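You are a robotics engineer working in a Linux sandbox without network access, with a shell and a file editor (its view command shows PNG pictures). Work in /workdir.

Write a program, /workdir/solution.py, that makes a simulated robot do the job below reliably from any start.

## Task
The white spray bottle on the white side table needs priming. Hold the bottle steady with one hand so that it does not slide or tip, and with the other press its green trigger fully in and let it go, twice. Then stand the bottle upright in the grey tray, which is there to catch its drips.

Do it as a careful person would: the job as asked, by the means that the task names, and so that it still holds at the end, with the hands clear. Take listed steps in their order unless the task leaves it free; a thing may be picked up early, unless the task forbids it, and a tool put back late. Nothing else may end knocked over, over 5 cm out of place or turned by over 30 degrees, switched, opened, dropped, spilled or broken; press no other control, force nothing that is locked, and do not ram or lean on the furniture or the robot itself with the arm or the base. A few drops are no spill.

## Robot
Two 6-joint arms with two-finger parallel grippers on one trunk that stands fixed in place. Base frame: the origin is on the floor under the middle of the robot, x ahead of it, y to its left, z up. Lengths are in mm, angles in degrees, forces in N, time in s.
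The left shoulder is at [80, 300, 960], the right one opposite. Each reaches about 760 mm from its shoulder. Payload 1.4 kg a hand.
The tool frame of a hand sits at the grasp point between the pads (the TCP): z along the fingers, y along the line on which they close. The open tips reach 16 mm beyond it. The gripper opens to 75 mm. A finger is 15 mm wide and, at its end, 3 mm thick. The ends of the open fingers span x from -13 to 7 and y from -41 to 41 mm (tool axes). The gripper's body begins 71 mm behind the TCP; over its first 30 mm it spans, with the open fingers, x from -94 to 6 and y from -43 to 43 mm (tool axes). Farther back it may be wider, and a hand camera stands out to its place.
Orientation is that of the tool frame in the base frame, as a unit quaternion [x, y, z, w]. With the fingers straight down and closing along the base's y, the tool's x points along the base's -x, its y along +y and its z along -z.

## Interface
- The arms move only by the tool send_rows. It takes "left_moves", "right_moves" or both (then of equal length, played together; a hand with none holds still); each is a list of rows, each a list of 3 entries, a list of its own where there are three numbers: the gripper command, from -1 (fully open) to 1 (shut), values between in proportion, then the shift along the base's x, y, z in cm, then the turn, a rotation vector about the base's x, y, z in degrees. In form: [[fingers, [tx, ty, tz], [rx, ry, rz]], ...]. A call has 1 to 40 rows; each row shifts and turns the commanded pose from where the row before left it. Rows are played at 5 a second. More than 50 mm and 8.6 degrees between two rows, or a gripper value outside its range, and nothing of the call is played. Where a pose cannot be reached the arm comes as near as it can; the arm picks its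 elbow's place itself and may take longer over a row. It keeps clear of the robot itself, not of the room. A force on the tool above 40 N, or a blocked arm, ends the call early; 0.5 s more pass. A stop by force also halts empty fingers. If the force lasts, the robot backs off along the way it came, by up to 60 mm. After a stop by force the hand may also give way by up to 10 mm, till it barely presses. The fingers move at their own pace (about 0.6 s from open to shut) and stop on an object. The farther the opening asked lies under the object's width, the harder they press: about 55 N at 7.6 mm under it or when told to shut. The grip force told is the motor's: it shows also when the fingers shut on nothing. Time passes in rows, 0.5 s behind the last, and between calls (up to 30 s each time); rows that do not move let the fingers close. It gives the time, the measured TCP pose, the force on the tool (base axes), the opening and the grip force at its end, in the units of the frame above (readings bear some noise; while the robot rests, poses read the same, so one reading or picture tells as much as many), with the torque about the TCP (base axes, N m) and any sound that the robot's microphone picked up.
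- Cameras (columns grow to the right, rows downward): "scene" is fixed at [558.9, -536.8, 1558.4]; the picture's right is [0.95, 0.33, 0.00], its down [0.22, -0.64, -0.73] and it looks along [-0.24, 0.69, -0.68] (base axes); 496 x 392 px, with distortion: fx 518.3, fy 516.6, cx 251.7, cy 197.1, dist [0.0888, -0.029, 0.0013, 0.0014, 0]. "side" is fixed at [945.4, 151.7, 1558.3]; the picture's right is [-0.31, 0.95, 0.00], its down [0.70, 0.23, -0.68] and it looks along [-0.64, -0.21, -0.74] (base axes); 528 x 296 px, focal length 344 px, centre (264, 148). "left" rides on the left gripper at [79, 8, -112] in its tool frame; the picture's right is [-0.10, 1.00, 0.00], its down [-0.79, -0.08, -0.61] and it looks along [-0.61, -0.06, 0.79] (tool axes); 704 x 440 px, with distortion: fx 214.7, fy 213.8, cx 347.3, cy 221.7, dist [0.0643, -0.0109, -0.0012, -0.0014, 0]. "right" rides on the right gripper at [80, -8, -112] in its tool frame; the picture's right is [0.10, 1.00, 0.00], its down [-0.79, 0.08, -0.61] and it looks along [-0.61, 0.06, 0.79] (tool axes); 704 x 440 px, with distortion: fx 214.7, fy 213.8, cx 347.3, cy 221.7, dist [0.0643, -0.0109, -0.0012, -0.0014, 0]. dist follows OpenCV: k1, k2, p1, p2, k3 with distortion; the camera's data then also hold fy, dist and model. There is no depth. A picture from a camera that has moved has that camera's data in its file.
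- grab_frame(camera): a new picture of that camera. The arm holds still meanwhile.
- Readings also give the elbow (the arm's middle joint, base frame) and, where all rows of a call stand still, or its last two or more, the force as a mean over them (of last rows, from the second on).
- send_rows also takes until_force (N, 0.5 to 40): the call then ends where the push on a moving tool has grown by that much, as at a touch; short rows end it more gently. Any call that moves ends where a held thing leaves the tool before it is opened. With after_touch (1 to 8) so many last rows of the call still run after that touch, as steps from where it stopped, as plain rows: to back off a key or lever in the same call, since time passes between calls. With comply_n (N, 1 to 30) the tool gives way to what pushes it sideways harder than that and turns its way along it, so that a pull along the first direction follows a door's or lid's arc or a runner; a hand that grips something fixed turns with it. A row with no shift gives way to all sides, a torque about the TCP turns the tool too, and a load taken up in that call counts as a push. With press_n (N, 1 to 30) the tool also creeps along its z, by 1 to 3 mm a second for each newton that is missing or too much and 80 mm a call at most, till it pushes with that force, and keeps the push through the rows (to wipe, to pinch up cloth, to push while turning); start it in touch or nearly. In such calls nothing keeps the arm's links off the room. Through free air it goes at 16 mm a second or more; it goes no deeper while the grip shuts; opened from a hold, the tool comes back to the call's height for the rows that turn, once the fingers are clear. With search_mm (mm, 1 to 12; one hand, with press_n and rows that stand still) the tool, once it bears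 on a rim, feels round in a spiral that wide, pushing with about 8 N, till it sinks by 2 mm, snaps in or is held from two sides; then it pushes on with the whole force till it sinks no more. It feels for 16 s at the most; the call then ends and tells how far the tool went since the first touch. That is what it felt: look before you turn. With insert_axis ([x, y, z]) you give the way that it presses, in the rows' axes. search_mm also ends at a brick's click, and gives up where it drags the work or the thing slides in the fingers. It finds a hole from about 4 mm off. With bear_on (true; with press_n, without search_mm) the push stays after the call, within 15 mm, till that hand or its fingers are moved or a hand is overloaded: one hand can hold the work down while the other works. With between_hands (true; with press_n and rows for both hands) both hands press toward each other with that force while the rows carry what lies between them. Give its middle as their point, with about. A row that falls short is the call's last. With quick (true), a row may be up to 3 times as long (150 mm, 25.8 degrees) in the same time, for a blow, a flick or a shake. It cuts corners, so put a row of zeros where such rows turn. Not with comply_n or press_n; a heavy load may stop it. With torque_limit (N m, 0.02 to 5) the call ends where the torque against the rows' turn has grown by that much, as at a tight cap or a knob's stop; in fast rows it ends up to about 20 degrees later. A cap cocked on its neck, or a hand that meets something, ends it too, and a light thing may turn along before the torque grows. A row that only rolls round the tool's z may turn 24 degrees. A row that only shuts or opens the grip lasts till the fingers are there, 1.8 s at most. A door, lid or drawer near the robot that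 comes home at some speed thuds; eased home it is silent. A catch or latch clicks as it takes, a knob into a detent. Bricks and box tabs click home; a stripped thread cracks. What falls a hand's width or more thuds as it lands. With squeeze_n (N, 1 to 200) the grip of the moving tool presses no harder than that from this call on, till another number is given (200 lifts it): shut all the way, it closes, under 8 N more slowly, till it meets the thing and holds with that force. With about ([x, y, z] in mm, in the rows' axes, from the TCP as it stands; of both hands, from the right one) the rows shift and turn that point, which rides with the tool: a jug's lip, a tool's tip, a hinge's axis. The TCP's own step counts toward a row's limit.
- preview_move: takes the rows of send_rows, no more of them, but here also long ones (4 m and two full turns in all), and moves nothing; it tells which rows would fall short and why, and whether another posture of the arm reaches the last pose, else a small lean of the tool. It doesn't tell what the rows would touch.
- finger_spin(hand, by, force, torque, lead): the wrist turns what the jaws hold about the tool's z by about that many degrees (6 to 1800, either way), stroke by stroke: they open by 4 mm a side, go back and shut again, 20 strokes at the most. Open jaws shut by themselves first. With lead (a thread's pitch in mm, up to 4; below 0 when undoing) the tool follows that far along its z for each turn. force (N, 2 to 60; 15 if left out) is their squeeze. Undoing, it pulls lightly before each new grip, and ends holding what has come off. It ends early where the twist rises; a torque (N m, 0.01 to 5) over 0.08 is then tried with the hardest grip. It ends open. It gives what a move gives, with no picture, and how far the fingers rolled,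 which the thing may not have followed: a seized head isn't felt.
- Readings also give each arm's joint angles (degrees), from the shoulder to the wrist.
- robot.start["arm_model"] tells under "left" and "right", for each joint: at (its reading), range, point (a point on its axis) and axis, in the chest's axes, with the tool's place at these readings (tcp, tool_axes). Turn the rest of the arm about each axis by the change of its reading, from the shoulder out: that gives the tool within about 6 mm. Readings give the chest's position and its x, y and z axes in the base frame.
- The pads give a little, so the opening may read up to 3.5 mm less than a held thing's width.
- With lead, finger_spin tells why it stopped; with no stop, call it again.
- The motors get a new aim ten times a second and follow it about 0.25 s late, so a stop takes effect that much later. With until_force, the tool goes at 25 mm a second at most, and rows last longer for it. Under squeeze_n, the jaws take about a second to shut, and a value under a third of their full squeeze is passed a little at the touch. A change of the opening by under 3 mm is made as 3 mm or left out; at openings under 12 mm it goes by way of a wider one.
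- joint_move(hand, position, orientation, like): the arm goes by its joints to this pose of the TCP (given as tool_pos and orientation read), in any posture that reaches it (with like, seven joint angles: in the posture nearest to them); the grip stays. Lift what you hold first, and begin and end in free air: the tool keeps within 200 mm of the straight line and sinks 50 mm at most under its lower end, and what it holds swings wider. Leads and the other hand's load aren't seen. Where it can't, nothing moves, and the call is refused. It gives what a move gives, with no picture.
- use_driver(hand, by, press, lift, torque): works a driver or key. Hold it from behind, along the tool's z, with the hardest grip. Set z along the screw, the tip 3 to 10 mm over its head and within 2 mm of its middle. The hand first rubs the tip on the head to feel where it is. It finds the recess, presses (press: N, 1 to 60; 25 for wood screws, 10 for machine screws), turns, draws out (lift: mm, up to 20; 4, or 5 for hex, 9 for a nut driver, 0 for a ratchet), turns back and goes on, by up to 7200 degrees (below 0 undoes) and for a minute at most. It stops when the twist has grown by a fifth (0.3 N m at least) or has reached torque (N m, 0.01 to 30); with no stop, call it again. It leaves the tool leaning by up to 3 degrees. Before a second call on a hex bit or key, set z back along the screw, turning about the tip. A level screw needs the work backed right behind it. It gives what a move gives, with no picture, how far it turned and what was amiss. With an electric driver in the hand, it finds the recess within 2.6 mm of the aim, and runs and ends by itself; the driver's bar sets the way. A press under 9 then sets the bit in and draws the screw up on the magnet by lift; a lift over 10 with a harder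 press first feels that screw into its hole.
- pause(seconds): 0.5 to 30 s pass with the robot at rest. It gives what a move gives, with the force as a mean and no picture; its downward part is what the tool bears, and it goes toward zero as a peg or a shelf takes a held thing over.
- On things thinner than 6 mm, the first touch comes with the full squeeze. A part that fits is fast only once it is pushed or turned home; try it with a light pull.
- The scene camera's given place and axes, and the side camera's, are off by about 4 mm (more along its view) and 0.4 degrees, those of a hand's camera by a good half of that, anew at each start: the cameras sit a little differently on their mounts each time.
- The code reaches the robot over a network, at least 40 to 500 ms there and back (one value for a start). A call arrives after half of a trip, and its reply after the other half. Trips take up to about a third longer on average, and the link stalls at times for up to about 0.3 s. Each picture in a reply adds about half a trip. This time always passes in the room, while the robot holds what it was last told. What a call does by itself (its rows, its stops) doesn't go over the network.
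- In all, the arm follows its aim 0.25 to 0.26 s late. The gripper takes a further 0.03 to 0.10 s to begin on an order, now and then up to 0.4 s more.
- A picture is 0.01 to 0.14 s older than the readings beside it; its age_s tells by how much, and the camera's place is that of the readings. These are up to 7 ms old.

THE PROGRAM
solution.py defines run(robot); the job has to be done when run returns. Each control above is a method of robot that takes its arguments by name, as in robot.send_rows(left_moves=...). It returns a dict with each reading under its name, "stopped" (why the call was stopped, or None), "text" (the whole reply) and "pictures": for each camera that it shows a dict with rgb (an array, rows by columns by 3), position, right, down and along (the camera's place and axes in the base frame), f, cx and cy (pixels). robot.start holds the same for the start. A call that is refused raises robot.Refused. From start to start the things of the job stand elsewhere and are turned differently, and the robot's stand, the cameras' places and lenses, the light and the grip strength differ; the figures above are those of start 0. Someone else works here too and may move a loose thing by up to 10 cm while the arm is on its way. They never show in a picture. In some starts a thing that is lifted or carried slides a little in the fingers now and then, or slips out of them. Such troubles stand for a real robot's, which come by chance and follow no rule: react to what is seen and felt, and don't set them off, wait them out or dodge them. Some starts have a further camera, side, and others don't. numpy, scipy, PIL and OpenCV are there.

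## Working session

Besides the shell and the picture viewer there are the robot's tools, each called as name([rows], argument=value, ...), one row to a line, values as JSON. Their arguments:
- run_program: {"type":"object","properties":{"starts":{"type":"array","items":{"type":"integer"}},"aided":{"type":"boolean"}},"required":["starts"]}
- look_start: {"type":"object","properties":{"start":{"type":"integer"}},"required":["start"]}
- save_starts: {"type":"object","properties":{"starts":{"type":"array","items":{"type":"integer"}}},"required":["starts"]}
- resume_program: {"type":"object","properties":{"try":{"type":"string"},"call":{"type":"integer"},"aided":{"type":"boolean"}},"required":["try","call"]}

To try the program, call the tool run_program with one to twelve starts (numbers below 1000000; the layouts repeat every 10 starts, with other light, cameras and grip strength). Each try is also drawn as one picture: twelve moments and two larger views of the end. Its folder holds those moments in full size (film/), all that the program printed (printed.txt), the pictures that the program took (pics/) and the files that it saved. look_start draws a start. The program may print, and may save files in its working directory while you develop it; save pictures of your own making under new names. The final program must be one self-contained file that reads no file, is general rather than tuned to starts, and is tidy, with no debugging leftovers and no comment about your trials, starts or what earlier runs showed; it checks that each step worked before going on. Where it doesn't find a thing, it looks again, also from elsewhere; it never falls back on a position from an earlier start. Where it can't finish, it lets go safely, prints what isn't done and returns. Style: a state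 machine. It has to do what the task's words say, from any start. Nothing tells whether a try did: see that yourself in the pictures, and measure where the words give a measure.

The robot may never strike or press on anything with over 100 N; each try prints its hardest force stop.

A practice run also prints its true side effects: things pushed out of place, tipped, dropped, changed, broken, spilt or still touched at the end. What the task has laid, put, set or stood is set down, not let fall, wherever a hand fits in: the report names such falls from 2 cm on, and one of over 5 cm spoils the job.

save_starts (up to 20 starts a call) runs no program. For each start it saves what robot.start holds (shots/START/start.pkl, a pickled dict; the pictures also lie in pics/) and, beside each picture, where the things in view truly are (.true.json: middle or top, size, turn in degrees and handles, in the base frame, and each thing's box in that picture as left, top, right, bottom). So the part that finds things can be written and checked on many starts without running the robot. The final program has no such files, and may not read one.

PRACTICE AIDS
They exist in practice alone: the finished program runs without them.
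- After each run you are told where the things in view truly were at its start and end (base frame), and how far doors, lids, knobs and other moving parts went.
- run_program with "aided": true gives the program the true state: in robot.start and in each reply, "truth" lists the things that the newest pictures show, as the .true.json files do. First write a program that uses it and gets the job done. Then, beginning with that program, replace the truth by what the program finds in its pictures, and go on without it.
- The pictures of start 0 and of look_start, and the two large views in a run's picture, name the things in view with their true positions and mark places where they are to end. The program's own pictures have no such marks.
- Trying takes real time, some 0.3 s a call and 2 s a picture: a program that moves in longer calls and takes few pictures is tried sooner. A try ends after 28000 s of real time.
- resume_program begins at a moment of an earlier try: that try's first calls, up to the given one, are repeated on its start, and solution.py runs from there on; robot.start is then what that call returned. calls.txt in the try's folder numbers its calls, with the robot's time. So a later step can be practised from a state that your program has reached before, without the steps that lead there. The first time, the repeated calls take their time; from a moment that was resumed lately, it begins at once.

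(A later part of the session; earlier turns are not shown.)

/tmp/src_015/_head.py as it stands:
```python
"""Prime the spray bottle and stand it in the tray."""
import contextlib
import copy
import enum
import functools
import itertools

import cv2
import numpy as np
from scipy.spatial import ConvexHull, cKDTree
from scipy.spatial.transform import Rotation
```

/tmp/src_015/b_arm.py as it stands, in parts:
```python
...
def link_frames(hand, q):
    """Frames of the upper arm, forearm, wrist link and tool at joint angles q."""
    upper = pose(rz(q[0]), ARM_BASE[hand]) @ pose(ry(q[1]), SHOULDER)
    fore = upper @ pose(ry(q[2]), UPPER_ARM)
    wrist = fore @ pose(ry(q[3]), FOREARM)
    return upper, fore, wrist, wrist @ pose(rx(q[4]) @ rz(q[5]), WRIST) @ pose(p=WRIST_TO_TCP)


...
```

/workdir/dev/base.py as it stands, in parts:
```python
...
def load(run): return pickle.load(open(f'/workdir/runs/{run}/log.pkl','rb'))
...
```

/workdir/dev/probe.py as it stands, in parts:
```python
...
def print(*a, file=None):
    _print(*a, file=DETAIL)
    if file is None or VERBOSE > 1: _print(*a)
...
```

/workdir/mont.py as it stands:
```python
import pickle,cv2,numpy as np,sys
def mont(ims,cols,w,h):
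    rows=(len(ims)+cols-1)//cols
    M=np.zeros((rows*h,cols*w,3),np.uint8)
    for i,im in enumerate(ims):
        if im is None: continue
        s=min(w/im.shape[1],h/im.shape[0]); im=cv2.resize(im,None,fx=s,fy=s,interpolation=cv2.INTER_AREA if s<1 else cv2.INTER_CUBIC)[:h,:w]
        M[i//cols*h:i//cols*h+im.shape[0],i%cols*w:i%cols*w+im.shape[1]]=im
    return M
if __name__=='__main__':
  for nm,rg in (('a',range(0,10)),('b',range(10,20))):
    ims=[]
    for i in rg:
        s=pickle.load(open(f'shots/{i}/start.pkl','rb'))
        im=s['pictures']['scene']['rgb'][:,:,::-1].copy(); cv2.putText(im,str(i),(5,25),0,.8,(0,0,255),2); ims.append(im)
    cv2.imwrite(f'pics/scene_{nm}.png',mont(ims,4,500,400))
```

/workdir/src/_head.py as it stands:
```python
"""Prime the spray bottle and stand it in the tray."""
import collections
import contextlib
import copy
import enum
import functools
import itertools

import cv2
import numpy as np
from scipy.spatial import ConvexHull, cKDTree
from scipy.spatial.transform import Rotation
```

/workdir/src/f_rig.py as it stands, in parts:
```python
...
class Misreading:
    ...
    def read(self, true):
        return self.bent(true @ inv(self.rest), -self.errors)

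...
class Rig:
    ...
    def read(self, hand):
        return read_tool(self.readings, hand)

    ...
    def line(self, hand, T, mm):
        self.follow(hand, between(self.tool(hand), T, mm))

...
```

run_program(starts=[20,21,22,23,24,25,26,27,28,29], aided=true)

```text
start 20: the program ran to its end; ended at 688 s after 393 calls; force stops 0; side effects: none; picture: runs/024_start20/film.png
truly, at the start (base frame, mm): spray bottle middle [418.0, -116.0, 955.0], turned -151.0 degrees; spray bottle trigger middle [450.0, -98.0, 1045.0], turned to -0.0 degrees (shut 0.0, open 20.0); housing tray top [575.0, 103.0, 823.0], turned -50.0 degrees; rubber stamp middle [621.0, 240.0, 859.0], turned -90.0 degrees; housing tray middle [575.0, 103.0, 834.0], turned -50.0 degrees; workpiece pallet middle [582.0, 590.0, 823.0], turned -90.0 degrees
truly, at the end (base frame, mm): spray bottle middle [577.0, 102.0, 958.0], turned 130.0 degrees; spray bottle trigger middle [601.0, 74.0, 1048.0], turned to -0.0 degrees (shut 0.0, open 20.0); housing tray top [575.0, 103.0, 823.0], turned -50.0 degrees; rubber stamp middle [621.0, 240.0, 859.0], turned -90.0 degrees; housing tray middle [575.0, 103.0, 834.0], turned -50.0 degrees
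truly, parts that move: spray bottle trigger turns from 0 (shut) to 20 (open) degrees: -0 at the start, -0 to 20 on the way, -0 at the end
#8 plan right az0/p30/w23 az-110/p-0/w30
#68 plan right az0/p20/w30 (array([ 416.8, -119. ,  820. ]), -1)
LIFT: the bottle has slipped in the right hand
WITHDRAW: the right arm stopped (stopped in row 1 (right hand): the held thing left the tool; the commanded pose is now the measured one)
#107 plan right az0/p30/w30 (array([ 412.1, -117.2,  820. ]), -1)
LIFT: the bottle has slipped in the right hand
#151 plan right az0/p30/w30 (array([ 403.8, -120.5,  820. ]), -2)
#223 plan left az0/p20/w30 (array([574.7, 102.2, 820.9]), -50)
CARRY: the bottle has slipped in the left hand
#281 plan left az0/p20/w30 (array([574.2, 102.9, 820.5]), -50)
Done: the bottle is primed and stands in the tray.
cpu 152 pictures 161 setbacks 4

start 21: the program ran to its end; ended at 372 s after 262 calls; force stops 0; side effects: none; picture: runs/024_start21/film.png
truly, at the start (base frame, mm): spray bottle middle [396.0, -133.0, 955.0], turned 163.0 degrees; spray bottle trigger middle [432.0, -143.0, 1045.0], turned to -0.0 degrees (shut 0.0, open 20.0); housing tray top [436.0, 220.0, 823.0], turned -90.0 degrees; housing tray middle [436.0, 220.0, 834.0], turned -90.0 degrees; rubber stamp middle [586.0, 240.0, 859.0], turned -90.0 degrees; workpiece pallet middle [532.0, 590.0, 823.0], turned -90.0 degrees
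truly, at the end (base frame, mm): spray bottle middle [437.0, 225.0, 958.0], turned -99.0 degrees; spray bottle trigger middle [442.0, 261.0, 1048.0], turned to -0.0 degrees (shut 0.0, open 20.0); housing tray top [436.0, 220.0, 823.0], turned -90.0 degrees; housing tray middle [436.0, 220.0, 834.0], turned -90.0 degrees; rubber stamp middle [586.0, 240.0, 859.0], turned -90.0 degrees
truly, parts that move: spray bottle trigger turns from 0 (shut) to 20 (open) degrees: -0 at the start, -0 to 20 on the way, -0 at the end
#8 plan right az0/p20/w30 (array([ 393.7, -134.3,  820. ]), 58)
CARRY: the bottle has slipped in the right hand
#68 plan right az0/p30/w56 az-95/p-0/w30
#131 plan right az0/p20/w30 (array([438. , 217.4, 824.1]), 83)
Done: the bottle is primed and stands in the tray.
cpu 113 pictures 120 setbacks 1

start 22: the program ran to its end; ended at 244 s after 182 calls; force stops 0; side effects: none; picture: runs/024_start22/film.png
truly, at the start (base frame, mm): spray bottle middle [541.0, -108.0, 955.0], turned -169.0 degrees; spray bottle trigger middle [577.0, -100.0, 1045.0], turned to -0.0 degrees (shut 0.0, open 20.0); housing tray top [692.0, 35.0, 823.0], turned 34.0 degrees; rubber stamp middle [718.0, 204.0, 859.0], turned -90.0 degrees; housing tray middle [692.0, 35.0, 834.0], turned 34.0 degrees; workpiece pallet middle [632.0, 640.0, 823.0], turned -90.0 degrees
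truly, at the end (base frame, mm): spray bottle middle [698.0, 37.0, 958.0], turned -146.0 degrees; spray bottle trigger middle [729.0, 58.0, 1048.0], turned to -0.0 degrees (shut 0.0, open 20.0); housing tray top [692.0, 35.0, 823.0], turned 34.0 degrees
truly, parts that move: spray bottle trigger turns from 0 (shut) to 20 (open) degrees: -0 at the start, -0 to 20 on the way, -0 at the end
#8 plan right az0/p20/w23 az-95/p-8/w30
#67 plan right az0/p-0/w30 (array([690.9,  36.4, 823.1]), 34)
Done: the bottle is primed and stands in the tray.
cpu 68 pictures 76 setbacks 0

start 23: the program ran to its end; ended at 304 s after 251 calls; force stops 0; side effects: none; picture: runs/024_start23/film.png
truly, at the start (base frame, mm): spray bottle middle [478.0, 0.0, 955.0], turned 54.0 degrees; spray bottle trigger middle [456.0, -30.0, 1045.0], turned to -0.0 degrees (shut 0.0, open 20.0); housing tray top [711.0, 109.0, 823.0], turned -31.0 degrees; rubber stamp middle [718.0, 337.0, 859.0], turned -90.0 degrees; housing tray middle [711.0, 109.0, 834.0], turned -31.0 degrees; workpiece pallet middle [632.0, 640.0, 823.0], turned -90.0 degrees
truly, at the end (base frame, mm): spray bottle middle [711.0, 114.0, 958.0], turned -32.0 degrees; spray bottle trigger middle [680.0, 133.0, 1048.0], turned to -0.0 degrees (shut 0.0, open 20.0); housing tray top [711.0, 109.0, 823.0], turned -31.0 degrees
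truly, parts that move: spray bottle trigger turns from 0 (shut) to 20 (open) degrees: -0 at the start, -0 to 20 on the way, -0 at the end
#8 plan right az180/p38/w23 az110/p-0/w30
#69 plan right az180/p8/w30 (array([546.7,  32.6, 820. ]), -171)
#145 plan left az180/p8/w30 (array([709.5, 107.5, 822.8]), 149)
Done: the bottle is primed and stands in the tray.
cpu 79 pictures 102 setbacks 0

start 24: the program ran to its end; ended at 358 s after 218 calls; force stops 0; side effects: none; picture: runs/024_start24/film.png
truly, at the start (base frame, mm): spray bottle middle [418.0, -95.0, 955.0], turned 154.0 degrees; spray bottle trigger middle [451.0, -111.0, 1045.0], turned to -0.0 degrees (shut 0.0, open 20.0); housing tray top [585.0, 37.0, 823.0], turned 108.0 degrees; rubber stamp middle [592.0, 190.0, 859.0], turned -90.0 degrees; workpiece pallet middle [582.0, 540.0, 823.0], turned -90.0 degrees; housing tray middle [585.0, 37.0, 834.0], turned 108.0 degrees
truly, at the end (base frame, mm): spray bottle middle [583.0, 47.0, 958.0], turned 105.0 degrees; spray bottle trigger middle [593.0, 12.0, 1048.0], turned to -0.0 degrees (shut 0.0, open 20.0); housing tray top [585.0, 38.0, 823.0], turned 108.0 degrees; rubber stamp middle [592.0, 190.0, 859.0], turned -90.0 degrees; housing tray middle [585.0, 38.0, 834.0], turned 108.0 degrees
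truly, parts that move: spray bottle trigger turns from 0 (shut) to 20 (open) degrees: -0 at the start, -0 to 20 on the way, -0 at the end
#8 plan left az0/p30/w56 az95/p-0/w30
#66 plan left az0/p20/w30 (array([585. ,  32. , 823.2]), -71)
LIFT: the bottle has slipped in the left hand
WITHDRAW: the left arm stopped (stopped in row 1 (left hand): the held thing left the tool; the commanded pose is now the measured one)
#107 plan left az0/p20/w30 (array([583.8,  31.2, 823.2]), -71)
Done: the bottle is primed and stands in the tray.
cpu 77 pictures 87 setbacks 2

start 25: the program ran to its end; ended at 219 s after 152 calls; force stops 0; side effects: none; picture: runs/024_start25/film.png
truly, at the start (base frame, mm): spray bottle middle [444.0, -97.0, 955.0], turned 53.0 degrees; spray bottle trigger middle [422.0, -126.0, 1045.0], turned to -0.0 degrees (shut 0.0, open 20.0); housing tray top [601.0, -83.0, 823.0], turned 42.0 degrees; housing tray middle [601.0, -83.0, 834.0], turned 42.0 degrees; rubber stamp middle [668.0, 152.0, 859.0], turned -90.0 degrees; workpiece pallet middle [582.0, 590.0, 823.0], turned -90.0 degrees
truly, at the end (base frame, mm): spray bottle middle [600.0, -84.0, 958.0], turned 43.0 degrees; spray bottle trigger middle [573.0, -109.0, 1048.0], turned to -0.0 degrees (shut 0.0, open 20.0); housing tray top [601.0, -83.0, 823.0], turned 42.0 degrees
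truly, parts that move: spray bottle trigger turns from 0 (shut) to 20 (open) degrees: -0 at the start, -0 to 20 on the way, -0 at the end
#8 plan right az180/p38/w23 az110/p-0/w30
#65 plan right az180/p8/w30 (array([602.7, -82.3, 823.1]), -137)
Done: the bottle is primed and stands in the tray.
cpu 56 pictures 61 setbacks 0

start 26: the program ran to its end; ended at 644 s after 418 calls; force stops 0; side effects: none; picture: runs/024_start26/film.png
truly, at the start (base frame, mm): spray bottle middle [419.0, -94.0, 955.0], turned 41.0 degrees; spray bottle trigger middle [392.0, -118.0, 1045.0], turned to -0.0 degrees (shut 0.0, open 20.0); housing tray top [671.0, 127.0, 823.0], turned 92.0 degrees; rubber stamp middle [714.0, 240.0, 859.0], turned -90.0 degrees; housing tray middle [671.0, 127.0, 834.0], turned 92.0 degrees; workpiece pallet middle [582.0, 590.0, 823.0], turned -90.0 degrees
truly, at the end (base frame, mm): spray bottle middle [666.0, 127.0, 958.0], turned -67.0 degrees; spray bottle trigger middle [652.0, 161.0, 1048.0], turned to -0.0 degrees (shut 0.0, open 20.0); housing tray top [671.0, 127.0, 823.0], turned 92.0 degrees
truly, parts that move: spray bottle trigger turns from 0 (shut) to 20 (open) degrees: -0 at the start, -0 to 20 on the way, -0 at the end
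#8 plan right az180/p38/w23 az110/p-0/w30
#65 plan right az180/p8/w30 (array([491.8, -24.3, 820. ]), 177)
#138 plan left az180/p8/w30 (array([669.4, 128.6, 823. ]), 114)
LIFT: the bottle has slipped in the left hand
WITHDRAW: the left arm stopped (stopped in row 1 (left hand): the held thing left the tool; the commanded pose is now the measured one)
#174 plan left az180/p8/w30 (array([669.6, 128.6, 823. ]), 110)
CARRY: the bottle has slipped in the left hand
WITHDRAW: the left arm stopped (stopped in row 1 (left hand): the held thing left the tool; the commanded pose is now the measured one)
#218 plan left az180/p8/w30 (array([670.1, 128.4, 822.9]), 114)
CARRY: the bottle has slipped in the left hand
WITHDRAW: the left arm stopped (stopped in row 1 (left hand): the held thing left the tool; the commanded pose is now the measured one)
#268 plan left az180/p8/w30 (array([670.5, 128.5, 822.8]), 114)
CARRY: the bottle has slipped in the left hand
WITHDRAW: the left arm stopped (stopped in row 1 (left hand): the held thing left the tool; the commanded pose is now the measured one)
#311 plan left az180/p8/w30 (array([670.8, 128.1, 822.7]), 114)
Done: the bottle is primed and stands in the tray.
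cpu 150 pictures 159 setbacks 8

start 27: the program ran to its end; ended at 556 s after 365 calls; force stops 0; side effects: none; picture: runs/024_start27/film.png
truly, at the start (base frame, mm): spray bottle middle [358.0, -114.0, 955.0], turned 165.0 degrees; spray bottle trigger middle [394.0, -123.0, 1045.0], turned to -0.0 degrees (shut 0.0, open 20.0); housing tray top [440.0, 47.0, 823.0], turned 154.0 degrees; rubber stamp middle [583.0, 190.0, 859.0], turned -90.0 degrees; housing tray middle [440.0, 47.0, 834.0], turned 154.0 degrees; workpiece pallet middle [532.0, 540.0, 823.0], turned -90.0 degrees; cylinder housing middle [698.0, 606.0, 825.0], turned -90.0 degrees
truly, at the end (base frame, mm): spray bottle middle [443.0, 45.0, 958.0], turned 153.0 degrees; spray bottle trigger middle [476.0, 29.0, 1048.0], turned to -0.0 degrees (shut 0.0, open 20.0); housing tray top [440.0, 47.0, 823.0], turned 154.0 degrees; housing tray middle [440.0, 47.0, 834.0], turned 154.0 degrees; rubber stamp middle [583.0, 190.0, 859.0], turned -90.0 degrees
truly, parts that move: spray bottle trigger turns from 0 (shut) to 20 (open) degrees: -0 at the start, -0 to 20 on the way, -0 at the end
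#8 plan left az0/p20/w30 (array([ 358. , -113.8,  820. ]), -105)
#101 plan left az0/p20/w30 (array([ 365.9, -106.8,  820. ]), -60)
#177 plan left az0/p20/w56 az120/p8/w30
#233 plan left az0/p20/w30 (array([444. ,  45.6, 820.9]), -26)
LIFT: the bottle has slipped in the left hand
WITHDRAW: the left arm stopped (stopped in row 1 (left hand): the held thing left the tool; the commanded pose is now the measured one)
#272 plan left az0/p20/w30 (array([444. ,  45.5, 820.9]), -26)
Done: the bottle is primed and stands in the tray.
cpu 126 pictures 146 setbacks 2

start 28: the program ran to its end; ended at 293 s after 231 calls; force stops 0; side effects: none; picture: runs/024_start28/film.png
truly, at the start (base frame, mm): spray bottle middle [415.0, -46.0, 955.0], turned 160.0 degrees; spray bottle trigger middle [450.0, -58.0, 1045.0], turned to -0.0 degrees (shut 0.0, open 20.0); housing tray top [627.0, -29.0, 823.0], turned 59.0 degrees; rubber stamp middle [618.0, 145.0, 859.0], turned -90.0 degrees; workpiece pallet middle [532.0, 590.0, 823.0], turned -90.0 degrees; housing tray middle [627.0, -29.0, 834.0], turned 59.0 degrees
truly, at the end (base frame, mm): spray bottle middle [630.0, -26.0, 958.0], turned -120.0 degrees; spray bottle trigger middle [649.0, 6.0, 1048.0], turned to -0.0 degrees (shut 0.0, open 20.0); housing tray top [627.0, -29.0, 823.0], turned 59.0 degrees; rubber stamp middle [618.0, 145.0, 859.0], turned -90.0 degrees
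truly, parts that move: spray bottle trigger turns from 0 (shut) to 20 (open) degrees: -0 at the start, -0 to 20 on the way, -0 at the end
#8 plan left az0/p30/w56 az95/p-0/w30
#59 plan left az0/p30/w30 (array([483.7, -36. , 820. ]), -5)
#127 plan right az0/p10/w30 (array([632.5, -24.7, 822.5]), 59)
Done: the bottle is primed and stands in the tray.
cpu 76 pictures 94 setbacks 0

start 29: the program ran to its end; ended at 226 s after 169 calls; force stops 0; side effects: none; picture: runs/024_start29/film.png
truly, at the start (base frame, mm): spray bottle middle [476.0, -34.0, 955.0], turned 13.0 degrees; spray bottle trigger middle [440.0, -42.0, 1045.0], turned to -0.0 degrees (shut 0.0, open 20.0); housing tray top [702.0, -47.0, 823.0], turned 49.0 degrees; workpiece pallet middle [582.0, 540.0, 823.0], turned -90.0 degrees; rubber stamp middle [719.0, 190.0, 859.0], turned -90.0 degrees; housing tray middle [702.0, -47.0, 834.0], turned 49.0 degrees
truly, at the end (base frame, mm): spray bottle middle [699.0, -50.0, 958.0], turned 49.0 degrees; spray bottle trigger middle [675.0, -78.0, 1048.0], turned to -0.0 degrees (shut 0.0, open 20.0); housing tray top [702.0, -47.0, 823.0], turned 49.0 degrees
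truly, parts that move: spray bottle trigger turns from 0 (shut) to 20 (open) degrees: -0 at the start, -0 to 20 on the way, -0 at the end
#8 plan right az180/p38/w23 az110/p-0/w30
#62 plan right az180/p-0/w30 (array([702.6, -47.8, 823. ]), -131)
Done: the bottle is primed and stands in the tray.
cpu 64 pictures 74 setbacks 0
```

```bash
cd /workdir; for s in 20 21 24 26 27; do echo == $s; grep -B2 -A3 "has slipped" runs/024_start$s/detail.txt | grep -v "^--" | sed -E 's/\| [lr] \[[^]]*\] \[[^]]*\]//; s/watch tray \[[^]]*\] -?[0-9]+//' | cut -c1-150; done
```

```text
== 20
#83 169s   close r dq [-0.5  0.3 -0.   2.4 -1.8 -1.4] B [ 416.6 -118.5  819.9] 29 t0.0 | true [ 416.  -117.1  820. ] 29 t0  w65.8 f0.1
#85 178s pick B [ 416.8 -118.8  820. ] 29 t0.1 | true [ 417.  -117.1  820. ] 29 t0  w32.3 f55.0
LIFT: the bottle has slipped in the right hand
#95 191s recover B [ 416.6 -118.5  819.9] 29 t0.0 | true [ 412.  -116.1  820. ] 29 t0  w0.0 f40.2
WITHDRAW: the right arm stopped (stopped in row 1 (right hand): the held thing left the tool; the commanded pose is now the measured one)
#97 194s recover B [ 416.6 -118.5  819.9] 29 t0.0 | true [ 412.  -116.1  820. ] 29 t0  w0.0 f40.0
#120 252s   close r dq [-0.3  0.2  0.1  2.3 -1.7 -1.5] B [ 411.7 -116.6  820. ] 28 t0.0 | true [ 412.  -116.1  820. ] 29 t0  w65.8 f0.1
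#125 264s pick B [ 411.7 -117.2  820. ] 28 t0.1 | true [ 412.  -116.1  820. ] 29 t0  w31.8 f54.5
LIFT: the bottle has slipped in the right hand
#136 274s    F[1.0, 0.8, 0.3] B [ 401.6 -123.2  819.4] 29 t0.5 | true [ 404.  -120.1  820. ] 28 t0  w23.8 f55.3
#136 274s recover B [ 401.6 -123.2  819.4] 29 t0.5 | true [ 404.  -120.1  820. ] 28 t0  w23.8 f55.3
#136 274s   bring [ 401.6 -123.2  817. ] B [ 401.6 -123.2  819.4] 29 t0.5 | true [ 404.  -120.1  820. ] 28 t0  w23.8 f55.3
#259 487s    F[-1.0, 4.9, -12.2] B [ 399.5 -120.6  832.8] -3 t0.6 | true [ 402.7 -119.9  834. ] -2 t1  w31.8 f55.4
#259 487s take_aim B [ 399.5 -120.6  832.8] -3 t0.6 | true [ 402.7 -119.9  834. ] -2 t1  w31.8 f55.4
CARRY: the bottle has slipped in the left hand
#265 496s    F[-0.2, 1.3, -3.3] B [ 419.5 -114.4  818.9] -4 t0.1 | true [ 421.7 -113.8  820. ] -4 t0  w24.8 f55.2
#265 496s recover B [ 419.5 -114.4  818.9] -4 t0.1 | true [ 421.7 -113.8  820. ] -4 t0  w24.8 f55.2
#265 496s   bring [ 419.5 -114.4  817. ] B [ 419.5 -114.4  818.9] -4 t0.1 | true [ 421.7 -113.8  820. ] -4 t0  w24.8 f55.2
== 21
#46 82s    F[1.5, 5.4, -6.8] B [ 401.5 -127.9  834. ] -6 t1.3 | true [ 403.7 -127.8  834. ] -6 t1  w31.9 f52.9
#46 82s take_aim B [ 401.5 -127.9  834. ] -6 t1.3 | true [ 403.7 -127.8  834. ] -6 t1  w31.9 f52.9
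CARRY: the bottle has slipped in the right hand
#52 89s    F[-1.6, -0.7, -1.5] B [ 406.  -125.7  820.2] -2 t1.1 | true [ 405.7 -126.9  820. ] -2 t1  w24.8 f53.4
#52 89s recover B [ 406.  -125.7  820.2] -2 t1.1 | true [ 405.7 -126.9  820. ] -2 t1  w24.8 f53.4
#53 96s   bring [ 406.  -125.7  817. ] B [ 407.1 -131.9  819.3] -2 t0.2 | true [ 406.7 -127.9  820. ] -3 t2  w24.5 f53.3
== 24
#83 164s   close l dq [ 0.8  1.  -0.2  4.5  1.7 -0.7] B [ 413.3 -101.2  819.8] -27 t0.0 | true [416. -94. 820.] -27 t0  w65.8 f0.0
#85 172s pick B [ 413.3 -101.4  819.8] -27 t0.1 | true [416. -94. 820.] -27 t0  w31.9 f53.8
LIFT: the bottle has slipped in the left hand
#95 184s recover B [ 413.3 -101.2  819.8] -27 t0.0 | true [412. -96. 820.] -27 t0  w0.0 f41.5
WITHDRAW: the left arm stopped (stopped in row 1 (left hand): the held thing left the tool; the commanded pose is now the measured one)
#97 188s recover B [ 413.3 -101.2  819.8] -27 t0.0 | true [412. -96. 820.] -27 t0  w0.0 f42.2
== 26
#150 253s   close l dq [-0.9 -0.1  0.3  0.4 -2.3  3.3] B [492.4 -22.2 819.6] 174 t0.0 | true [493.3 -24.3 820. ] 173 t0  w65.9 f0.0
#153 258s pick B [492.4 -22.2 819.6] 174 t0.0 | true [493.3 -24.3 820. ] 172 t0  w32.6 f58.0
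LIFT: the bottle has slipped in the left hand
#162 269s recover B [492.4 -22.2 819.6] 174 t0.0 | true [487.3 -20.4 820. ] 171 t0  w0.0 f39.8
WITHDRAW: the left arm stopped (stopped in row 1 (left hand): the held thing left the tool; the commanded pose is now the measured one)
#164 272s recover B [492.4 -22.2 819.6] 174 t0.0 | true [487.3 -20.4 820. ] 171 t0  w0.0 f40.0
#204 339s    F[2.7, -1.6, -8.6] B [486.6 -18.9 835. ] 171 t0.6 | true [487.3 -21.4 837. ] 170 t1  w32.6 f58.2
#204 339s take_aim B [486.6 -18.9 835. ] 171 t0.6 | true [487.3 -21.4 837. ] 170 t1  w32.6 f58.2
CARRY: the bottle has slipped in the left hand
#206 346s recover B [486.6 -18.9 835. ] 171 t0.6 | true [513.2 -38.7 820. ] 162 t0  w0.0 f45.0
WITHDRAW: the left arm stopped (stopped in row 1 (left hand): the held thing left the tool; the commanded pose is now the measured one)
#208 349s recover B [486.6 -18.9 835. ] 171 t0.6 | true [513.2 -38.7 820. ] 162 t0  w0.0 f45.2
#252 422s   bring [530.4 -38.9 838. ] B [533.9 -46.9 860.6] 160 t2.8 | true [528.1 -44.8 863. ] 159 t3  w32.6 f57.9
#254 424s   bring [547.6 -38.6 838. ] B [543.7 -32.4 829.6] 157 t1.3 | true [545.1 -36.9 833. ] 156 t2  w32.6 f57.7
CARRY: the bottle has slipped in the left hand
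#257 428s recover B [510.2 -34.7 830.3] 163 t0.9 | true [568. -53. 820.] 153 t0  w0.0 f44.1
WITHDRAW: the left arm stopped (stopped in row 1 (left hand): the held thing left the tool; the commanded pose is now the measured one)
#259 430s recover B [510.2 -34.7 830.3] 163 t0.9 | true [568. -54. 820.] 153 t0  w0.0 f44.3
#298 494s    F[5.0, -3.6, -9.2] B [562.7 -48.  828.5] 154 t1.6 | true [566. -52. 830.] 153 t2  w32.6 f57.9
#298 494s take_aim B [562.7 -48.  828.5] 154 t1.6 | true [566. -52. 830.] 153 t2  w32.6 f57.9
CARRY: the bottle has slipped in the left hand
#300 500s recover B [562.7 -48.  828.5] 154 t1.6 | true [560. -43. 820.] 153 t0  w0.0 f44.8
WITHDRAW: the left arm stopped (stopped in row 1 (left hand): the held thing left the tool; the commanded pose is now the measured one)
#302 503s recover B [562.7 -48.  828.5] 154 t1.6 | true [560. -43. 820.] 153 t0  w0.0 f45.0
== 27
#247 388s   close l dq [-0.8 -0.8  0.1 -2.5 -0.6  0.8] B [ 364.3 -110.4  820. ] -61 t0.0 | true [ 359.9 -110.   820. ] -60 t0  w66.0 f0.1
#249 397s pick B [ 364.2 -110.6  820. ] -61 t0.0 | true [ 359.9 -110.   820. ] -60 t0  w32.1 f59.3
LIFT: the bottle has slipped in the left hand
#260 410s recover B [ 364.3 -110.4  820. ] -61 t0.0 | true [ 358.9 -104.   820. ] -60 t0  w0.0 f46.0
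WITHDRAW: the left arm stopped (stopped in row 1 (left hand): the held thing left the tool; the commanded pose is now the measured one)
#262 413s recover B [ 364.3 -110.4  820. ] -61 t0.0 | true [ 358.9 -104.   820. ] -60 t0  w0.0 f45.6
```

```bash
cd /workdir && for s in 20 21 22 23 24 25 26 27 28 29; do echo == $s; grep -E "s (press|let_go|reach_trigger) |angle" runs/024_start$s/detail.txt | sed -E 's/ B \[[^|]*\|//; s/\| [lr] \[[^]]*\] \[[^]]*\] w[0-9.]+ f[0-9.]+ \|//' | tr -s ' ' | awk '/angle/{a=$2;next}{print $0, "a="a}' | cut -c1-140; done
```

```text
== 20
#39 78s reach_trigger true [ 416. -117.1 820. ] 29 t0 l [ 1.8 -0.5 -0.3] [-0.1 0.1 -0. ] w75.0 f0.0 a=
#41 81s press true [ 416. -116.1 820. ] 29 t0 trig 20.0 l [ 3.4 -7. 0.7] [ 0.2 0.4 -1.5] w46.2 f45.5 a=18.0
#47 88s let_go true [ 416. -117.1 820. ] 29 t0 l [-0.8 -0.7 1.2] [ 0.7 -0.2 0.1] w75.0 f0.1 a=0.0
#49 92s press true [ 416. -116.2 820. ] 30 t0 trig 20.0 l [ 0.5 -6.2 3.9] [ 1.2 -0. -1.5] w49.1 f54.6 a=20.0
#54 98s let_go true [ 416. -117.1 820. ] 29 t0 l [1.1 1.3 0.5] [ 0.4 0.1 -0.1] w75.0 f0.0 a=0.0
== 21
#103 177s reach_trigger true [ 405.7 -124.9 820. ] -3 t0 l [-0.1 1.3 0.8] [ 0.2 -0. 0.2] w75.0 f0.1 a=
#105 180s press true [ 405.7 -124.9 820. ] -3 t0 trig 20.0 l [ 0.7 -6.5 2.6] [ 1.5 -0.1 -1.2] w50.5 f53.0 a=20.0
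#108 183s let_go true [ 404.7 -124.9 820. ] -3 t0 l [ 0.6 -0.3 1.4] [ 0.5 -0.3 -1.4] w74.7 f0.1 a=0.0
#110 186s press true [ 405.7 -125.8 820. ] -4 t0 trig 20.0 l [ 4. -8.2 3. ] [ 1.1 0.5 -5.7] w47.4 f51.7 a=20.0
#117 193s let_go true [ 404.7 -125.8 820. ] -4 t1 l [ 4. 0.1 -0.7] [-0.1 0. -0.9] w75.0 f0.1 a=0.0
== 22
#35 67s reach_trigger true [ 539.7 -108.4 820. ] 11 t0 l [-0.9 0.1 0.7] [ 0.4 -0.4 -0. ] w75.0 f0.1 a=
#37 70s press true [ 540.7 -109.4 820. ] 11 t0 trig 20.0 l [ 4. -6. 3.] [ 0.8 -0.1 -2.2] w48.5 f50.6 a=20.0
#44 76s let_go true [ 540.7 -109.4 820. ] 11 t0 l [ 2.8 -1.6 -1.3] [ 0.3 0. -0.4] w74.5 f0.0 a=0.0
#46 80s press true [ 540.8 -108.5 820. ] 12 t0 trig 20.0 l [ 2.3 -7.6 -0.4] [ 0.6 0.6 -2.3] w49.1 f50.6 a=20.0
#53 86s let_go true [ 539.8 -108.5 820. ] 12 t0 l [-0.5 0.1 2.3] [ 0.4 0.1 -0.3] w75.0 f0.0 a=0.0
== 23
#43 67s reach_trigger true [478.4 1.9 820. ] -126 t0 l [-0.4 0.3 0.6] [-0.4 0.1 0.1] w75.1 f0.2 a=
#45 70s press true [477.4 2.8 820. ] -127 t0 trig 20.0 l [0.8 6.7 3.3] [-0.2 0.3 1.6] w47.4 f51.8 a=20.0
#48 72s let_go true [478.4 2.8 820. ] -127 t0 l [ 1.7 -2.3 -0.3] [0.6 0.3 1.3] w75.1 f0.3 a=0.0
#50 76s press true [478.4 2.8 820. ] -127 t0 trig 20.0 l [2.7 6.1 1.9] [-1. 0.5 1.9] w46.6 f48.5 a=18.0
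#54 79s let_go true [479.4 2.8 820. ] -127 t0 l [ 0.8 -1. 0.3] [-0.1 0.3 -0.2] w74.7 f0.1 a=0.0
== 24
#41 78s reach_trigger true [416. -94. 820.] -27 t0 r [ 1.4 -0.4 0.5] [0. 0.2 0.2] w75.0 f0.0 a=
#43 80s press true [416. -94. 820.] -27 t0 trig 20.0 r [7.2 9. 1.5] [-0.6 0.8 3.8] w47.5 f52.3 a=18.0
#47 84s let_go true [416. -94. 820.] -27 t0 r [1.7 1. 0.6] [-0.8 0.2 0.3] w74.5 f0.1 a=0.0
#49 88s press true [416. -94. 820.] -27 t0 trig 20.0 r [2. 7. 2.4] [-1.5 -0. 1.8] w50.5 f54.0 a=20.0
#52 91s let_go true [415. -94. 820.] -27 t0 r [-1. -1.3 0.3] [-0.9 -0.1 -0.2] w74.5 f0.0 a=0.0
== 25
#39 69s reach_trigger true [445.4 -95.2 820. ] -127 t0 l [ 0.1 -1.1 0.7] [ 0.1 0.3 -0.1] w75.0 f0.0 a=
#41 72s press true [446.4 -95.2 820. ] -127 t0 trig 20.0 l [2.6 6.5 3.1] [-0.8 0.6 1.8] w47.6 f50.6 a=20.0
#45 76s let_go true [446.4 -95.2 820. ] -127 t0 l [ 0.9 -0.2 -0.5] [-0.1 0.4 0.2] w74.6 f0.0 a=0.0
#47 79s press true [446.4 -95.2 820. ] -127 t0 trig 20.0 l [1.8 7.1 2.1] [-1.2 0.3 1.3] w47.5 f52.7 a=20.0
#50 82s let_go true [447.4 -95.2 820. ] -127 t0 l [ 1.4 -2.9 -3.2] [0. 0.3 0.1] w74.5 f0.0 a=0.0
== 26
#37 67s reach_trigger true [420.7 -91.5 820. ] -139 t0 l [ 1.6 0.4 -0.2] [ 0.3 0.5 -0. ] w74.9 f0.1 a=
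#39 70s press true [419.7 -91.5 820. ] -139 t0 trig 20.0 l [3.7 6.5 2.1] [0.1 0.8 1.8] w47.4 f54.3 a=20.0
#43 74s let_go true [419.7 -91.5 820. ] -139 t0 l [ 0.7 0.6 -0.3] [-0.1 0.1 -0. ] w74.9 f0.0 a=0.0
#45 78s press true [418.7 -90.5 820. ] -138 t0 trig 20.0 l [2.8 6.4 2. ] [-0.3 0.3 1.6] w48.3 f57.9 a=20.0
#50 82s let_go true [418.7 -90.5 820. ] -138 t0 l [-0.7 1.9 1.8] [-0.3 -0.4 -0.5] w74.9 f0.0 a=0.0
== 27
#205 309s reach_trigger true [ 360.9 -106. 820. ] -60 t0 r [-1.1 -0.1 1.4] [ 0.1 -0.1 -0.3] w75.0 f0.0 a=
#207 312s press true [ 358.9 -105. 821. ] -60 t1 trig 19.3 r [ 0.5 10. 4.1] [-1.6 0.5 2. ] w47.7 f57.7 a=20.0
#211 316s let_go true [ 358.9 -105. 821. ] -60 t2 r [-0.6 -3.2 1.8] [-0.6 -0.7 1.2] w74.7 f0.0 a=0.0
#213 320s press true [ 356.9 -106. 821. ] -61 t2 trig 20.0 r [1.5 8.5 4.5] [-3.4 -0.4 2.3] w46.8 f55.1 a=20.0
#219 326s let_go true [ 357.9 -106. 821. ] -61 t2 r [-0.4 -0.5 -0.5] [-0.3 -0.3 0.1] w74.7 f0.1 a=0.0
== 28
#34 60s reach_trigger true [413.8 -45.2 820. ] -20 t0 r [-0.4 -0.1 0.3] [ 0.2 0.2 -0.2] w75.0 f0.1 a=
#36 62s press true [413.8 -45.2 820. ] -20 t0 trig 20.0 r [0.2 5.4 2.5] [-0.4 0.1 0.9] w51.0 f58.1 a=20.0
#39 65s let_go true [413.8 -45.2 820. ] -20 t0 r [0.9 0.1 1.3] [ 0.3 -0.1 0.5] w75.0 f0.1 a=0.0
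#41 68s press true [413.8 -45.2 820. ] -20 t0 trig 20.0 r [2.3 6.8 2.7] [-0.5 0.1 2.3] w50.4 f57.9 a=20.0
#45 71s let_go true [413.8 -45.2 820. ] -20 t0 r [1.1 1.9 1.4] [-0.6 0. -0.1] w75.0 f0.1 a=0.0
== 29
#34 58s reach_trigger true [477.2 -32.5 820. ] -167 t0 l [-0.4 0.5 -0. ] [-0.2 0.4 -0.3] w75.0 f0.0 a=
#36 61s press true [477.2 -32.5 820. ] -167 t0 trig 20.0 l [1.2 7.3 2.3] [-0.7 0.6 1.2] w48.4 f57.0 a=20.0
#42 66s let_go true [479.2 -33.5 820. ] -167 t0 l [ 1.3 -3.3 -1.1] [-0.1 0.1 -0.3] w75.0 f0.1 a=0.0
#44 70s press true [477.2 -32.5 820. ] -167 t0 trig 20.0 l [ 2. 4.8 -2.7] [-1.3 0.1 0.6] w46.5 f48.6 a=20.0
#48 73s let_go true [479.2 -33.5 820. ] -167 t0 l [-1.5 0.1 -1.7] [-0.3 -0.4 0.2] w75.0 f0.1 a=0.0
```

```bash
cd /workdir && cat > dev/h1.py <<'E'
exec(open('/workdir/dev/base.py').read())
for run in sys.argv[1:]:
    H=pickle.load(open(f'runs/{run}/hops.pkl','rb'));print('==',run);last=None;line=''
    for h in H:
        Z=lambda q:link_frames(h['hand'],q)[3][2,3]
        if last is None or h['n']-last['n']>12:
            if line: print(line[:330])
            z0=Z(h['q0']);t0=h['t'];line=f"#{h['n']} {h['hand'][0]}:"
        line+=f" {h['st'][0]}{h['t']-t0:.0f}s:{Z(h['c'])-z0:.0f}/{Z(h['q'])-z0:.0f}"
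        last=h
    print(line[:330])
E
python dev/h1.py 024_start20 024_start26 024_start24 024_start27 024_start21
```

```text
== 024_start20
#86 r: l0s:14/1 l1s:29/1 l2s:43/2 l4s:57/3 l5s:72/3 l6s:79/4 l7s:87/6 l8s:95/12 l9s:102/33
#126 r: l0s:16/1 l1s:32/1 l2s:48/1 l4s:63/3 l5s:71/3 l6s:78/68 l16s:68/67
#166 r: l0s:15/0 l1s:31/1 l2s:47/2 l4s:63/1 l5s:70/3 l6s:78/9 l7s:88/13 l8s:92/18 c14s:99/27 c16s:95/29 c18s:87/23 c20s:86/24 c22s:81/23 c24s:76/21 t30s:76/21 t31s:75/24 t32s:72/20 t34s:74/20 l39s:71/20 l40s:68/15 l41s:62/10 l42s:57/5 l44s:51/4 l45s:35/2 l46s:19/2 l47s:3/1
#248 l: l0s:14/1 l1s:28/1 l2s:41/2 l4s:55/3 l5s:63/4 l6s:70/12 l7s:78/15 l8s:82/18 c14s:91/29 l25s:79/67 l26s:68/66
#297 l: l0s:14/1 l1s:28/1 l2s:43/2 l4s:57/2 l5s:65/5 l6s:72/9 l7s:82/19 c14s:89/17 c16s:98/25 c18s:100/20 c20s:107/25 c22s:110/23 c24s:114/24 c26s:116/24 c28s:118/23 c30s:143/39 c31s:151/48 c37s:156/58 c44s:149/53 c51s:142/51 c53s:134/47 c55s:129/49 c57s:118/42 c59s:114/42 t65s:115/45 t66s:117/43 t68s:119/36 t69s:125/43 t70s:130
== 024_start26
#80 r: l0s:15/0 l1s:30/1 l2s:45/2 l3s:60/3 l4s:75/2 l5s:83/4 l6s:91/6 l7s:105/19 c12s:113/30 c13s:108/20 c15s:114/23 c16s:113/24 c18s:109/25 c20s:102/22 c21s:98/22 c22s:92/22 c24s:85/22 l29s:82/19 l30s:78/18 l31s:72/15 l32s:67/13 l33s:62/7 l34s:48/2 l35s:34/2 l36s:21/2 l37s:7/0
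#154 l: l0s:15/1 l1s:30/2 l2s:45/3 l3s:60/4 l4s:74/4 l5s:82/5 l6s:89/5 l7s:104/77
#192 l: l0s:15/1 l1s:29/1 l2s:44/3 l3s:59/3 l4s:74/3 l5s:81/4 l6s:89/4 l7s:103/14 l8s:107/21 c13s:116/83
#238 l: l0s:16/-0 l1s:33/-0 l2s:50/1 l3s:67/2 l4s:84/2 l5s:91/3 l6s:99/4 l7s:113/12 l8s:120/16 c12s:129/23 c14s:134/45 c15s:113/16 c16s:125/90
#285 l: l0s:16/1 l1s:32/2 l2s:48/3 l3s:64/2 l4s:80/4 l5s:96/4 l6s:103/5 l7s:109/6 l8s:122/7 l9s:135/15 c13s:146/41
#328 l: l0s:16/1 l1s:32/1 l2s:47/2 l3s:63/3 l4s:79/4 l5s:95/5 l6s:101/5 l7s:108/6 l8s:122/7 l9s:135/19 c14s:142/41 c15s:124/22 c17s:126/27 c22s:128/27 c24s:152/54 c25s:150/54 c26s:148/54 c30s:145/48 c32s:146/53 c33s:142/52 c35s:138/53 c36s:133/53 c38s:128/52 c39s:124/52 c41s:120/52 c42s:118/53 t48s:115/45 t48s:120/40 t50s:130/48
== 024_start24
#86 l: l0s:16/2 l1s:31/2 l2s:46/3 l3s:61/4 l4s:76/5 l5s:83/5 l6s:90/7 l7s:104/15 l8s:109/85
#125 l: l0s:15/0 l1s:30/1 l2s:45/2 l3s:60/3 l4s:75/4 l5s:82/4 l6s:88/5 l8s:102/11 l9s:109/19 c15s:120/25 c17s:123/34 c19s:116/26 c20s:117/27 c22s:116/27 c24s:114/25 c30s:122/35 c31s:130/43 c32s:129/47 c38s:120/40 c40s:117/41 c42s:111/38 c44s:106/37 c46s:100/37 c48s:94/34 t53s:93/31 t54s:96/32 t55s:100/29 t60s:107/30 t61s:113/35 
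== 024_start27
#24 l: l0s:14/1 l1s:28/1 l2s:41/1 l3s:55/1 l4s:64/1 l5s:72/6 l6s:86/17 c12s:96/25 c13s:95/18 c15s:102/18 c16s:107/19 c18s:111/21 c20s:113/19 c21s:115/19 c23s:116/20 c24s:116/20 c26s:116/27 c28s:107/30 c29s:96/20 c31s:95/22 c32s:91/24 c34s:86/23 c36s:82/25 c37s:78/23 t43s:77/26 t44s:76/26 t45s:75/26 l49s:72/25 l50s:68/22 l51s:63/
#121 l: l0s:15/1 l1s:29/1 l2s:44/2 l3s:52/3 l4s:60/11 l5s:69/18 c11s:76/15 c12s:85/23 c14s:87/18 c16s:93/21 c17s:96/19 c19s:101/21 c21s:103/19 c22s:106/21 c24s:107/22 l29s:101/20 l30s:94/15 l31s:91/11 l32s:87/5 l33s:82/6 l34s:76/4 l36s:61/-5 l37s:47/-6 l38s:32/-6 l39s:18/-7 l40s:3/-7
#250 l: l0s:14/-0 l1s:28/1 l2s:42/1 l3s:56/2 l4s:70/2 l5s:77/2 l6s:85/5 l7s:93/7 l8s:101/9 l9s:111/91
#294 l: l0s:14/0 l1s:28/0 l2s:42/1 l3s:56/2 l4s:70/2 l5s:77/3 l6s:84/4 l7s:92/5 l8s:100/11 l9s:109/19 c15s:113/27 c16s:107/21 c18s:109/26 c20s:128/35 c21s:139/48 c26s:135/54 c27s:122/41 c29s:125/44 c30s:125/43 c32s:126/46 c34s:123/46 c35s:121/44 l40s:114/37 l41s:107/34 l42s:103/30 l43s:98/28 l44s:93/23 l45s:88/18 l46s:85/15 l47s
== 024_start21
#24 r: l0s:13/2 l1s:26/3 l2s:39/4 l3s:46/5 l4s:53/8 l4s:63/15 l5s:66/17 c9s:75/33 c14s:77/25 c18s:86/51 l27s:81/73 l28s:73/73
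#154 r: l0s:17/2 l1s:34/3 l2s:51/4 l3s:58/6 l4s:65/6 l4s:78/18 c9s:86/28 c10s:85/21 c12s:91/26 c13s:94/24 c14s:98/28 c16s:99/24 c17s:106/30 c18s:107/28 c19s:110/28 c21s:114/31 c22s:114/28 c23s:128/44 c24s:141/56 c25s:136/55 c26s:132/55 c30s:129/41 c31s:140/50
#208 r: c0s:91/5 c1s:85/-2 c3s:89/-0 c4s:89/2 c5s:87/-1 c6s:87/1 c11s:86/-1 c12s:85/-1 c13s:82/-1 c14s:82/-2 l18s:78/-2 l19s:73/-10 l20s:68/-17 l21s:63/-24 l22s:58/-35 l23s:63/-35 l24s:68/-34 l24s:62/-35 l25s:45/-36 l26s:29/-36 l27s:13/-37 l28s:-3/-38 l29s:-19/-39 l30s:-35/-40
```

```bash
cd /workdir && for s in 20 21 22 23 24 25 26 27 28 29; do echo $s $(ls runs/024_start$s/pics | grep -c side); done | tr '\n' ';'; echo; tail -32 runs/024_start24/detail.txt | sed -E 's/w[0-9.]+ f[0-9.]+//' | tr -s ' ' | cut -c1-190
```

```text
20 62;21 44;22 28;23 36;24 32;25 22;26 58;27 48;28 34;29 26;
#153 278s watch tray [582. 31.2] 109 F[-8.1, 5.2, -9.9] B [517.7 -63.1 842.3] -46 t2.9 | true [515.4 -58.3 842. ] -46 t3 | l [ 2. -0.3 6.4] [4.5 1.2 1.3] 
#153 278s take_aim B [517.7 -63.1 842.3] -46 t2.9 | true [515.4 -58.3 842. ] -46 t3 | l [ 2. -0.3 6.4] [4.5 1.2 1.3] 
#155 285s bring [506.4 -65.3 861. ] B [508. -66.5 860.1] -46 t0.5 | true [510.4 -61.3 861. ] -46 t1 | l [ 2. -0.3 6.4] [4.5 1.2 1.3] 
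#156 286s bring [521.3 -56.6 861. ] B [521.3 -56.5 863.3] -49 t0.3 | true [526.5 -47.3 865. ] -49 t0 | l [ 2. -0.3 6.4] [4.5 1.2 1.3] 
#157 286s slid! B [521.3 -56.5 863.3] -49 t0.3 | true [526.5 -47.3 865. ] -49 t0 | l [ 2. -0.3 6.4] [4.5 1.2 1.3] 
#157 286s carry B [521.3 -56.5 863.3] -49 t0.3 | true [526.5 -47.3 865. ] -49 t0 | l [ 2. -0.3 6.4] [4.5 1.2 1.3] 
#161 286s watch tray [581.7 31.7] 109 F[-4.0, 1.9, -6.0] B [522.3 -53.1 865.2] -50 t1.1 | true [526.5 -47.3 865. ] -49 t0 | l [ 1.9 -0.7 10.6] [3.9 1. 1. ] 
#161 286s take_aim B [522.3 -53.1 865.2] -50 t1.1 | true [526.5 -47.3 865. ] -49 t0 | l [ 1.9 -0.7 10.6] [3.9 1. 1. ] 
#162 292s bring [534.5 -39.7 861. ] B [536.1 -39.8 860. ] -53 t0.4 | true [539.6 -34.2 861. ] -53 t1 | l [ 1.9 -0.7 10.6] [3.9 1. 1. ] 
#164 294s bring [547.1 -28.1 861. ] B [547.3 -26.9 861.8] -57 t0.4 | true [551.7 -21.1 863. ] -56 t1 | l [ 1.9 -0.7 10.6] [3.9 1. 1. ] 
#166 296s bring [558.2 -14.8 861. ] B [558.6 -14.7 860.9] -61 t0.2 | true [563.9 -7. 862. ] -61 t1 | l [ 1.9 -0.7 10.6] [3.9 1. 1. ] 
#168 298s bring [567.9 0.1 861. ] B [570. 1.2 860.6] -65 t0.6 | true [574. 9.1 862. ] -64 t1 | l [ 1.9 -0.7 10.6] [3.9 1. 1. ] 
#170 300s bring [575.6 15.7 861. ] B [576.4 16.3 862.1] -69 t0.1 | true [582.1 25.1 863. ] -68 t1 | l [ 1.9 -0.7 10.6] [3.9 1. 1. ] 
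#172 302s bring [581.7 31.7 861. ] B [581.7 33.1 860.7] -71 t0.3 | true [588.3 42.2 862. ] -71 t1 | l [ 1.9 -0.7 10.6] [3.9 1. 1. ] 
#173 302s carry B [581.7 33.1 860.7] -71 t0.3 | true [588.3 42.2 862. ] -71 t1 | l [ 1.9 -0.7 10.6] [3.9 1. 1. ] 
#177 302s watch tray [581.4 31.9] 109 F[-13.3, 1.7, -12.8] B [584.9 39.9 861.2] -71 t1.3 | true [588.3 42.2 862. ] -71 t1 | l [ 1.8 -0.7 12.3] [4.8 2.8 1.5] 
#180 309s bring [581.3 31.9 861. ] B [580.4 30.9 855.8] -72 t0.5 | true [585.3 37.2 855. ] -72 t1 | l [ 1.8 -0.7 12.3] [4.8 2.8 1.5] 
#180 309s take_aim B [580.4 30.9 855.8] -72 t0.5 | true [585.3 37.2 855. ] -72 t1 | l [ 1.8 -0.7 12.3] [4.8 2.8 1.5] 
#184 309s watch tray [581.4 32. ] 109 F[13.9, -3.0, -2.8] B [580.7 33.2 854. ] -72 t0.5 | true [585.3 37.2 855. ] -72 t1 | l [ 1.7 -0.8 12.6] [5. 3.3 1.7] 
#186 315s bring [581.4 32. 861. ] B [582.6 30.9 859.8] -71 t0.3 | true [586.3 36.2 860. ] -71 t1 | l [ 1.7 -0.8 12.6] [5. 3.3 1.7] 
#186 315s take_aim B [582.6 30.9 859.8] -71 t0.3 | true [586.3 36.2 860. ] -71 t1 | l [ 1.7 -0.8 12.6] [5. 3.3 1.7] 
#190 315s watch tray [581.4 32.2] 109 F[5.1, -1.7, -8.0] B [582.8 31.2 859.9] -71 t0.1 | true [586.3 36.2 860. ] -71 t1 | l [ 1.7 -0.7 12.3] [4.8 2.9 1.4] 
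#190 315s take_aim B [582.8 31.2 859.9] -71 t0.1 | true [586.3 36.2 860. ] -71 t1 | l [ 1.7 -0.7 12.3] [4.8 2.9 1.4] 
#194 324s bring [581.4 32.2 850.7] B [582.1 31.4 853.6] -71 t0.4 | true [585.3 36.2 854. ] -71 t1 | l [ 1.7 -0.7 12.3] [4.8 2.9 1.4] 
#197 327s bring [581.4 32.2 835.7] B [579.3 32.6 836. ] -72 t0.3 | true [584.3 37.2 837. ] -72 t1 | l [ 1.7 -0.7 12.3] [4.8 2.9 1.4] 
#200 330s bring [581.4 32.2 820.7] B [580.9 32.1 821.9] -72 t0.1 | true [585.3 39.2 825. ] -71 t1 | l [ 1.7 -0.7 12.3] [4.8 2.9 1.4] 
#208 334s watch tray [581.3 33.3] 109 F[-0.2, 1.0, -1.6] B [577.7 45.8 823.5] -72 t2.5 | true [583.3 45.2 824. ] -72 t2 | l [ 4.5 -2.3 19.6] [4.8 0.8 1.3] 
#208 334s lower B [577.7 45.8 823.5] -72 t2.5 | true [583.3 45.2 824. ] -72 t2 | l [ 4.5 -2.3 19.6] [4.8 0.8 1.3] 
#213 351s withdraw B [577.7 45.8 823.5] -72 t2.5 | true [582.4 49.2 823. ] -75 t0
#218 355s survey B [577.5 44.3 820.2] -75 t0.0 | true [582.4 49.2 823. ] -75 t0
Done: the bottle is primed and stands in the tray.
cpu 77 pictures 87 setbacks 2
```

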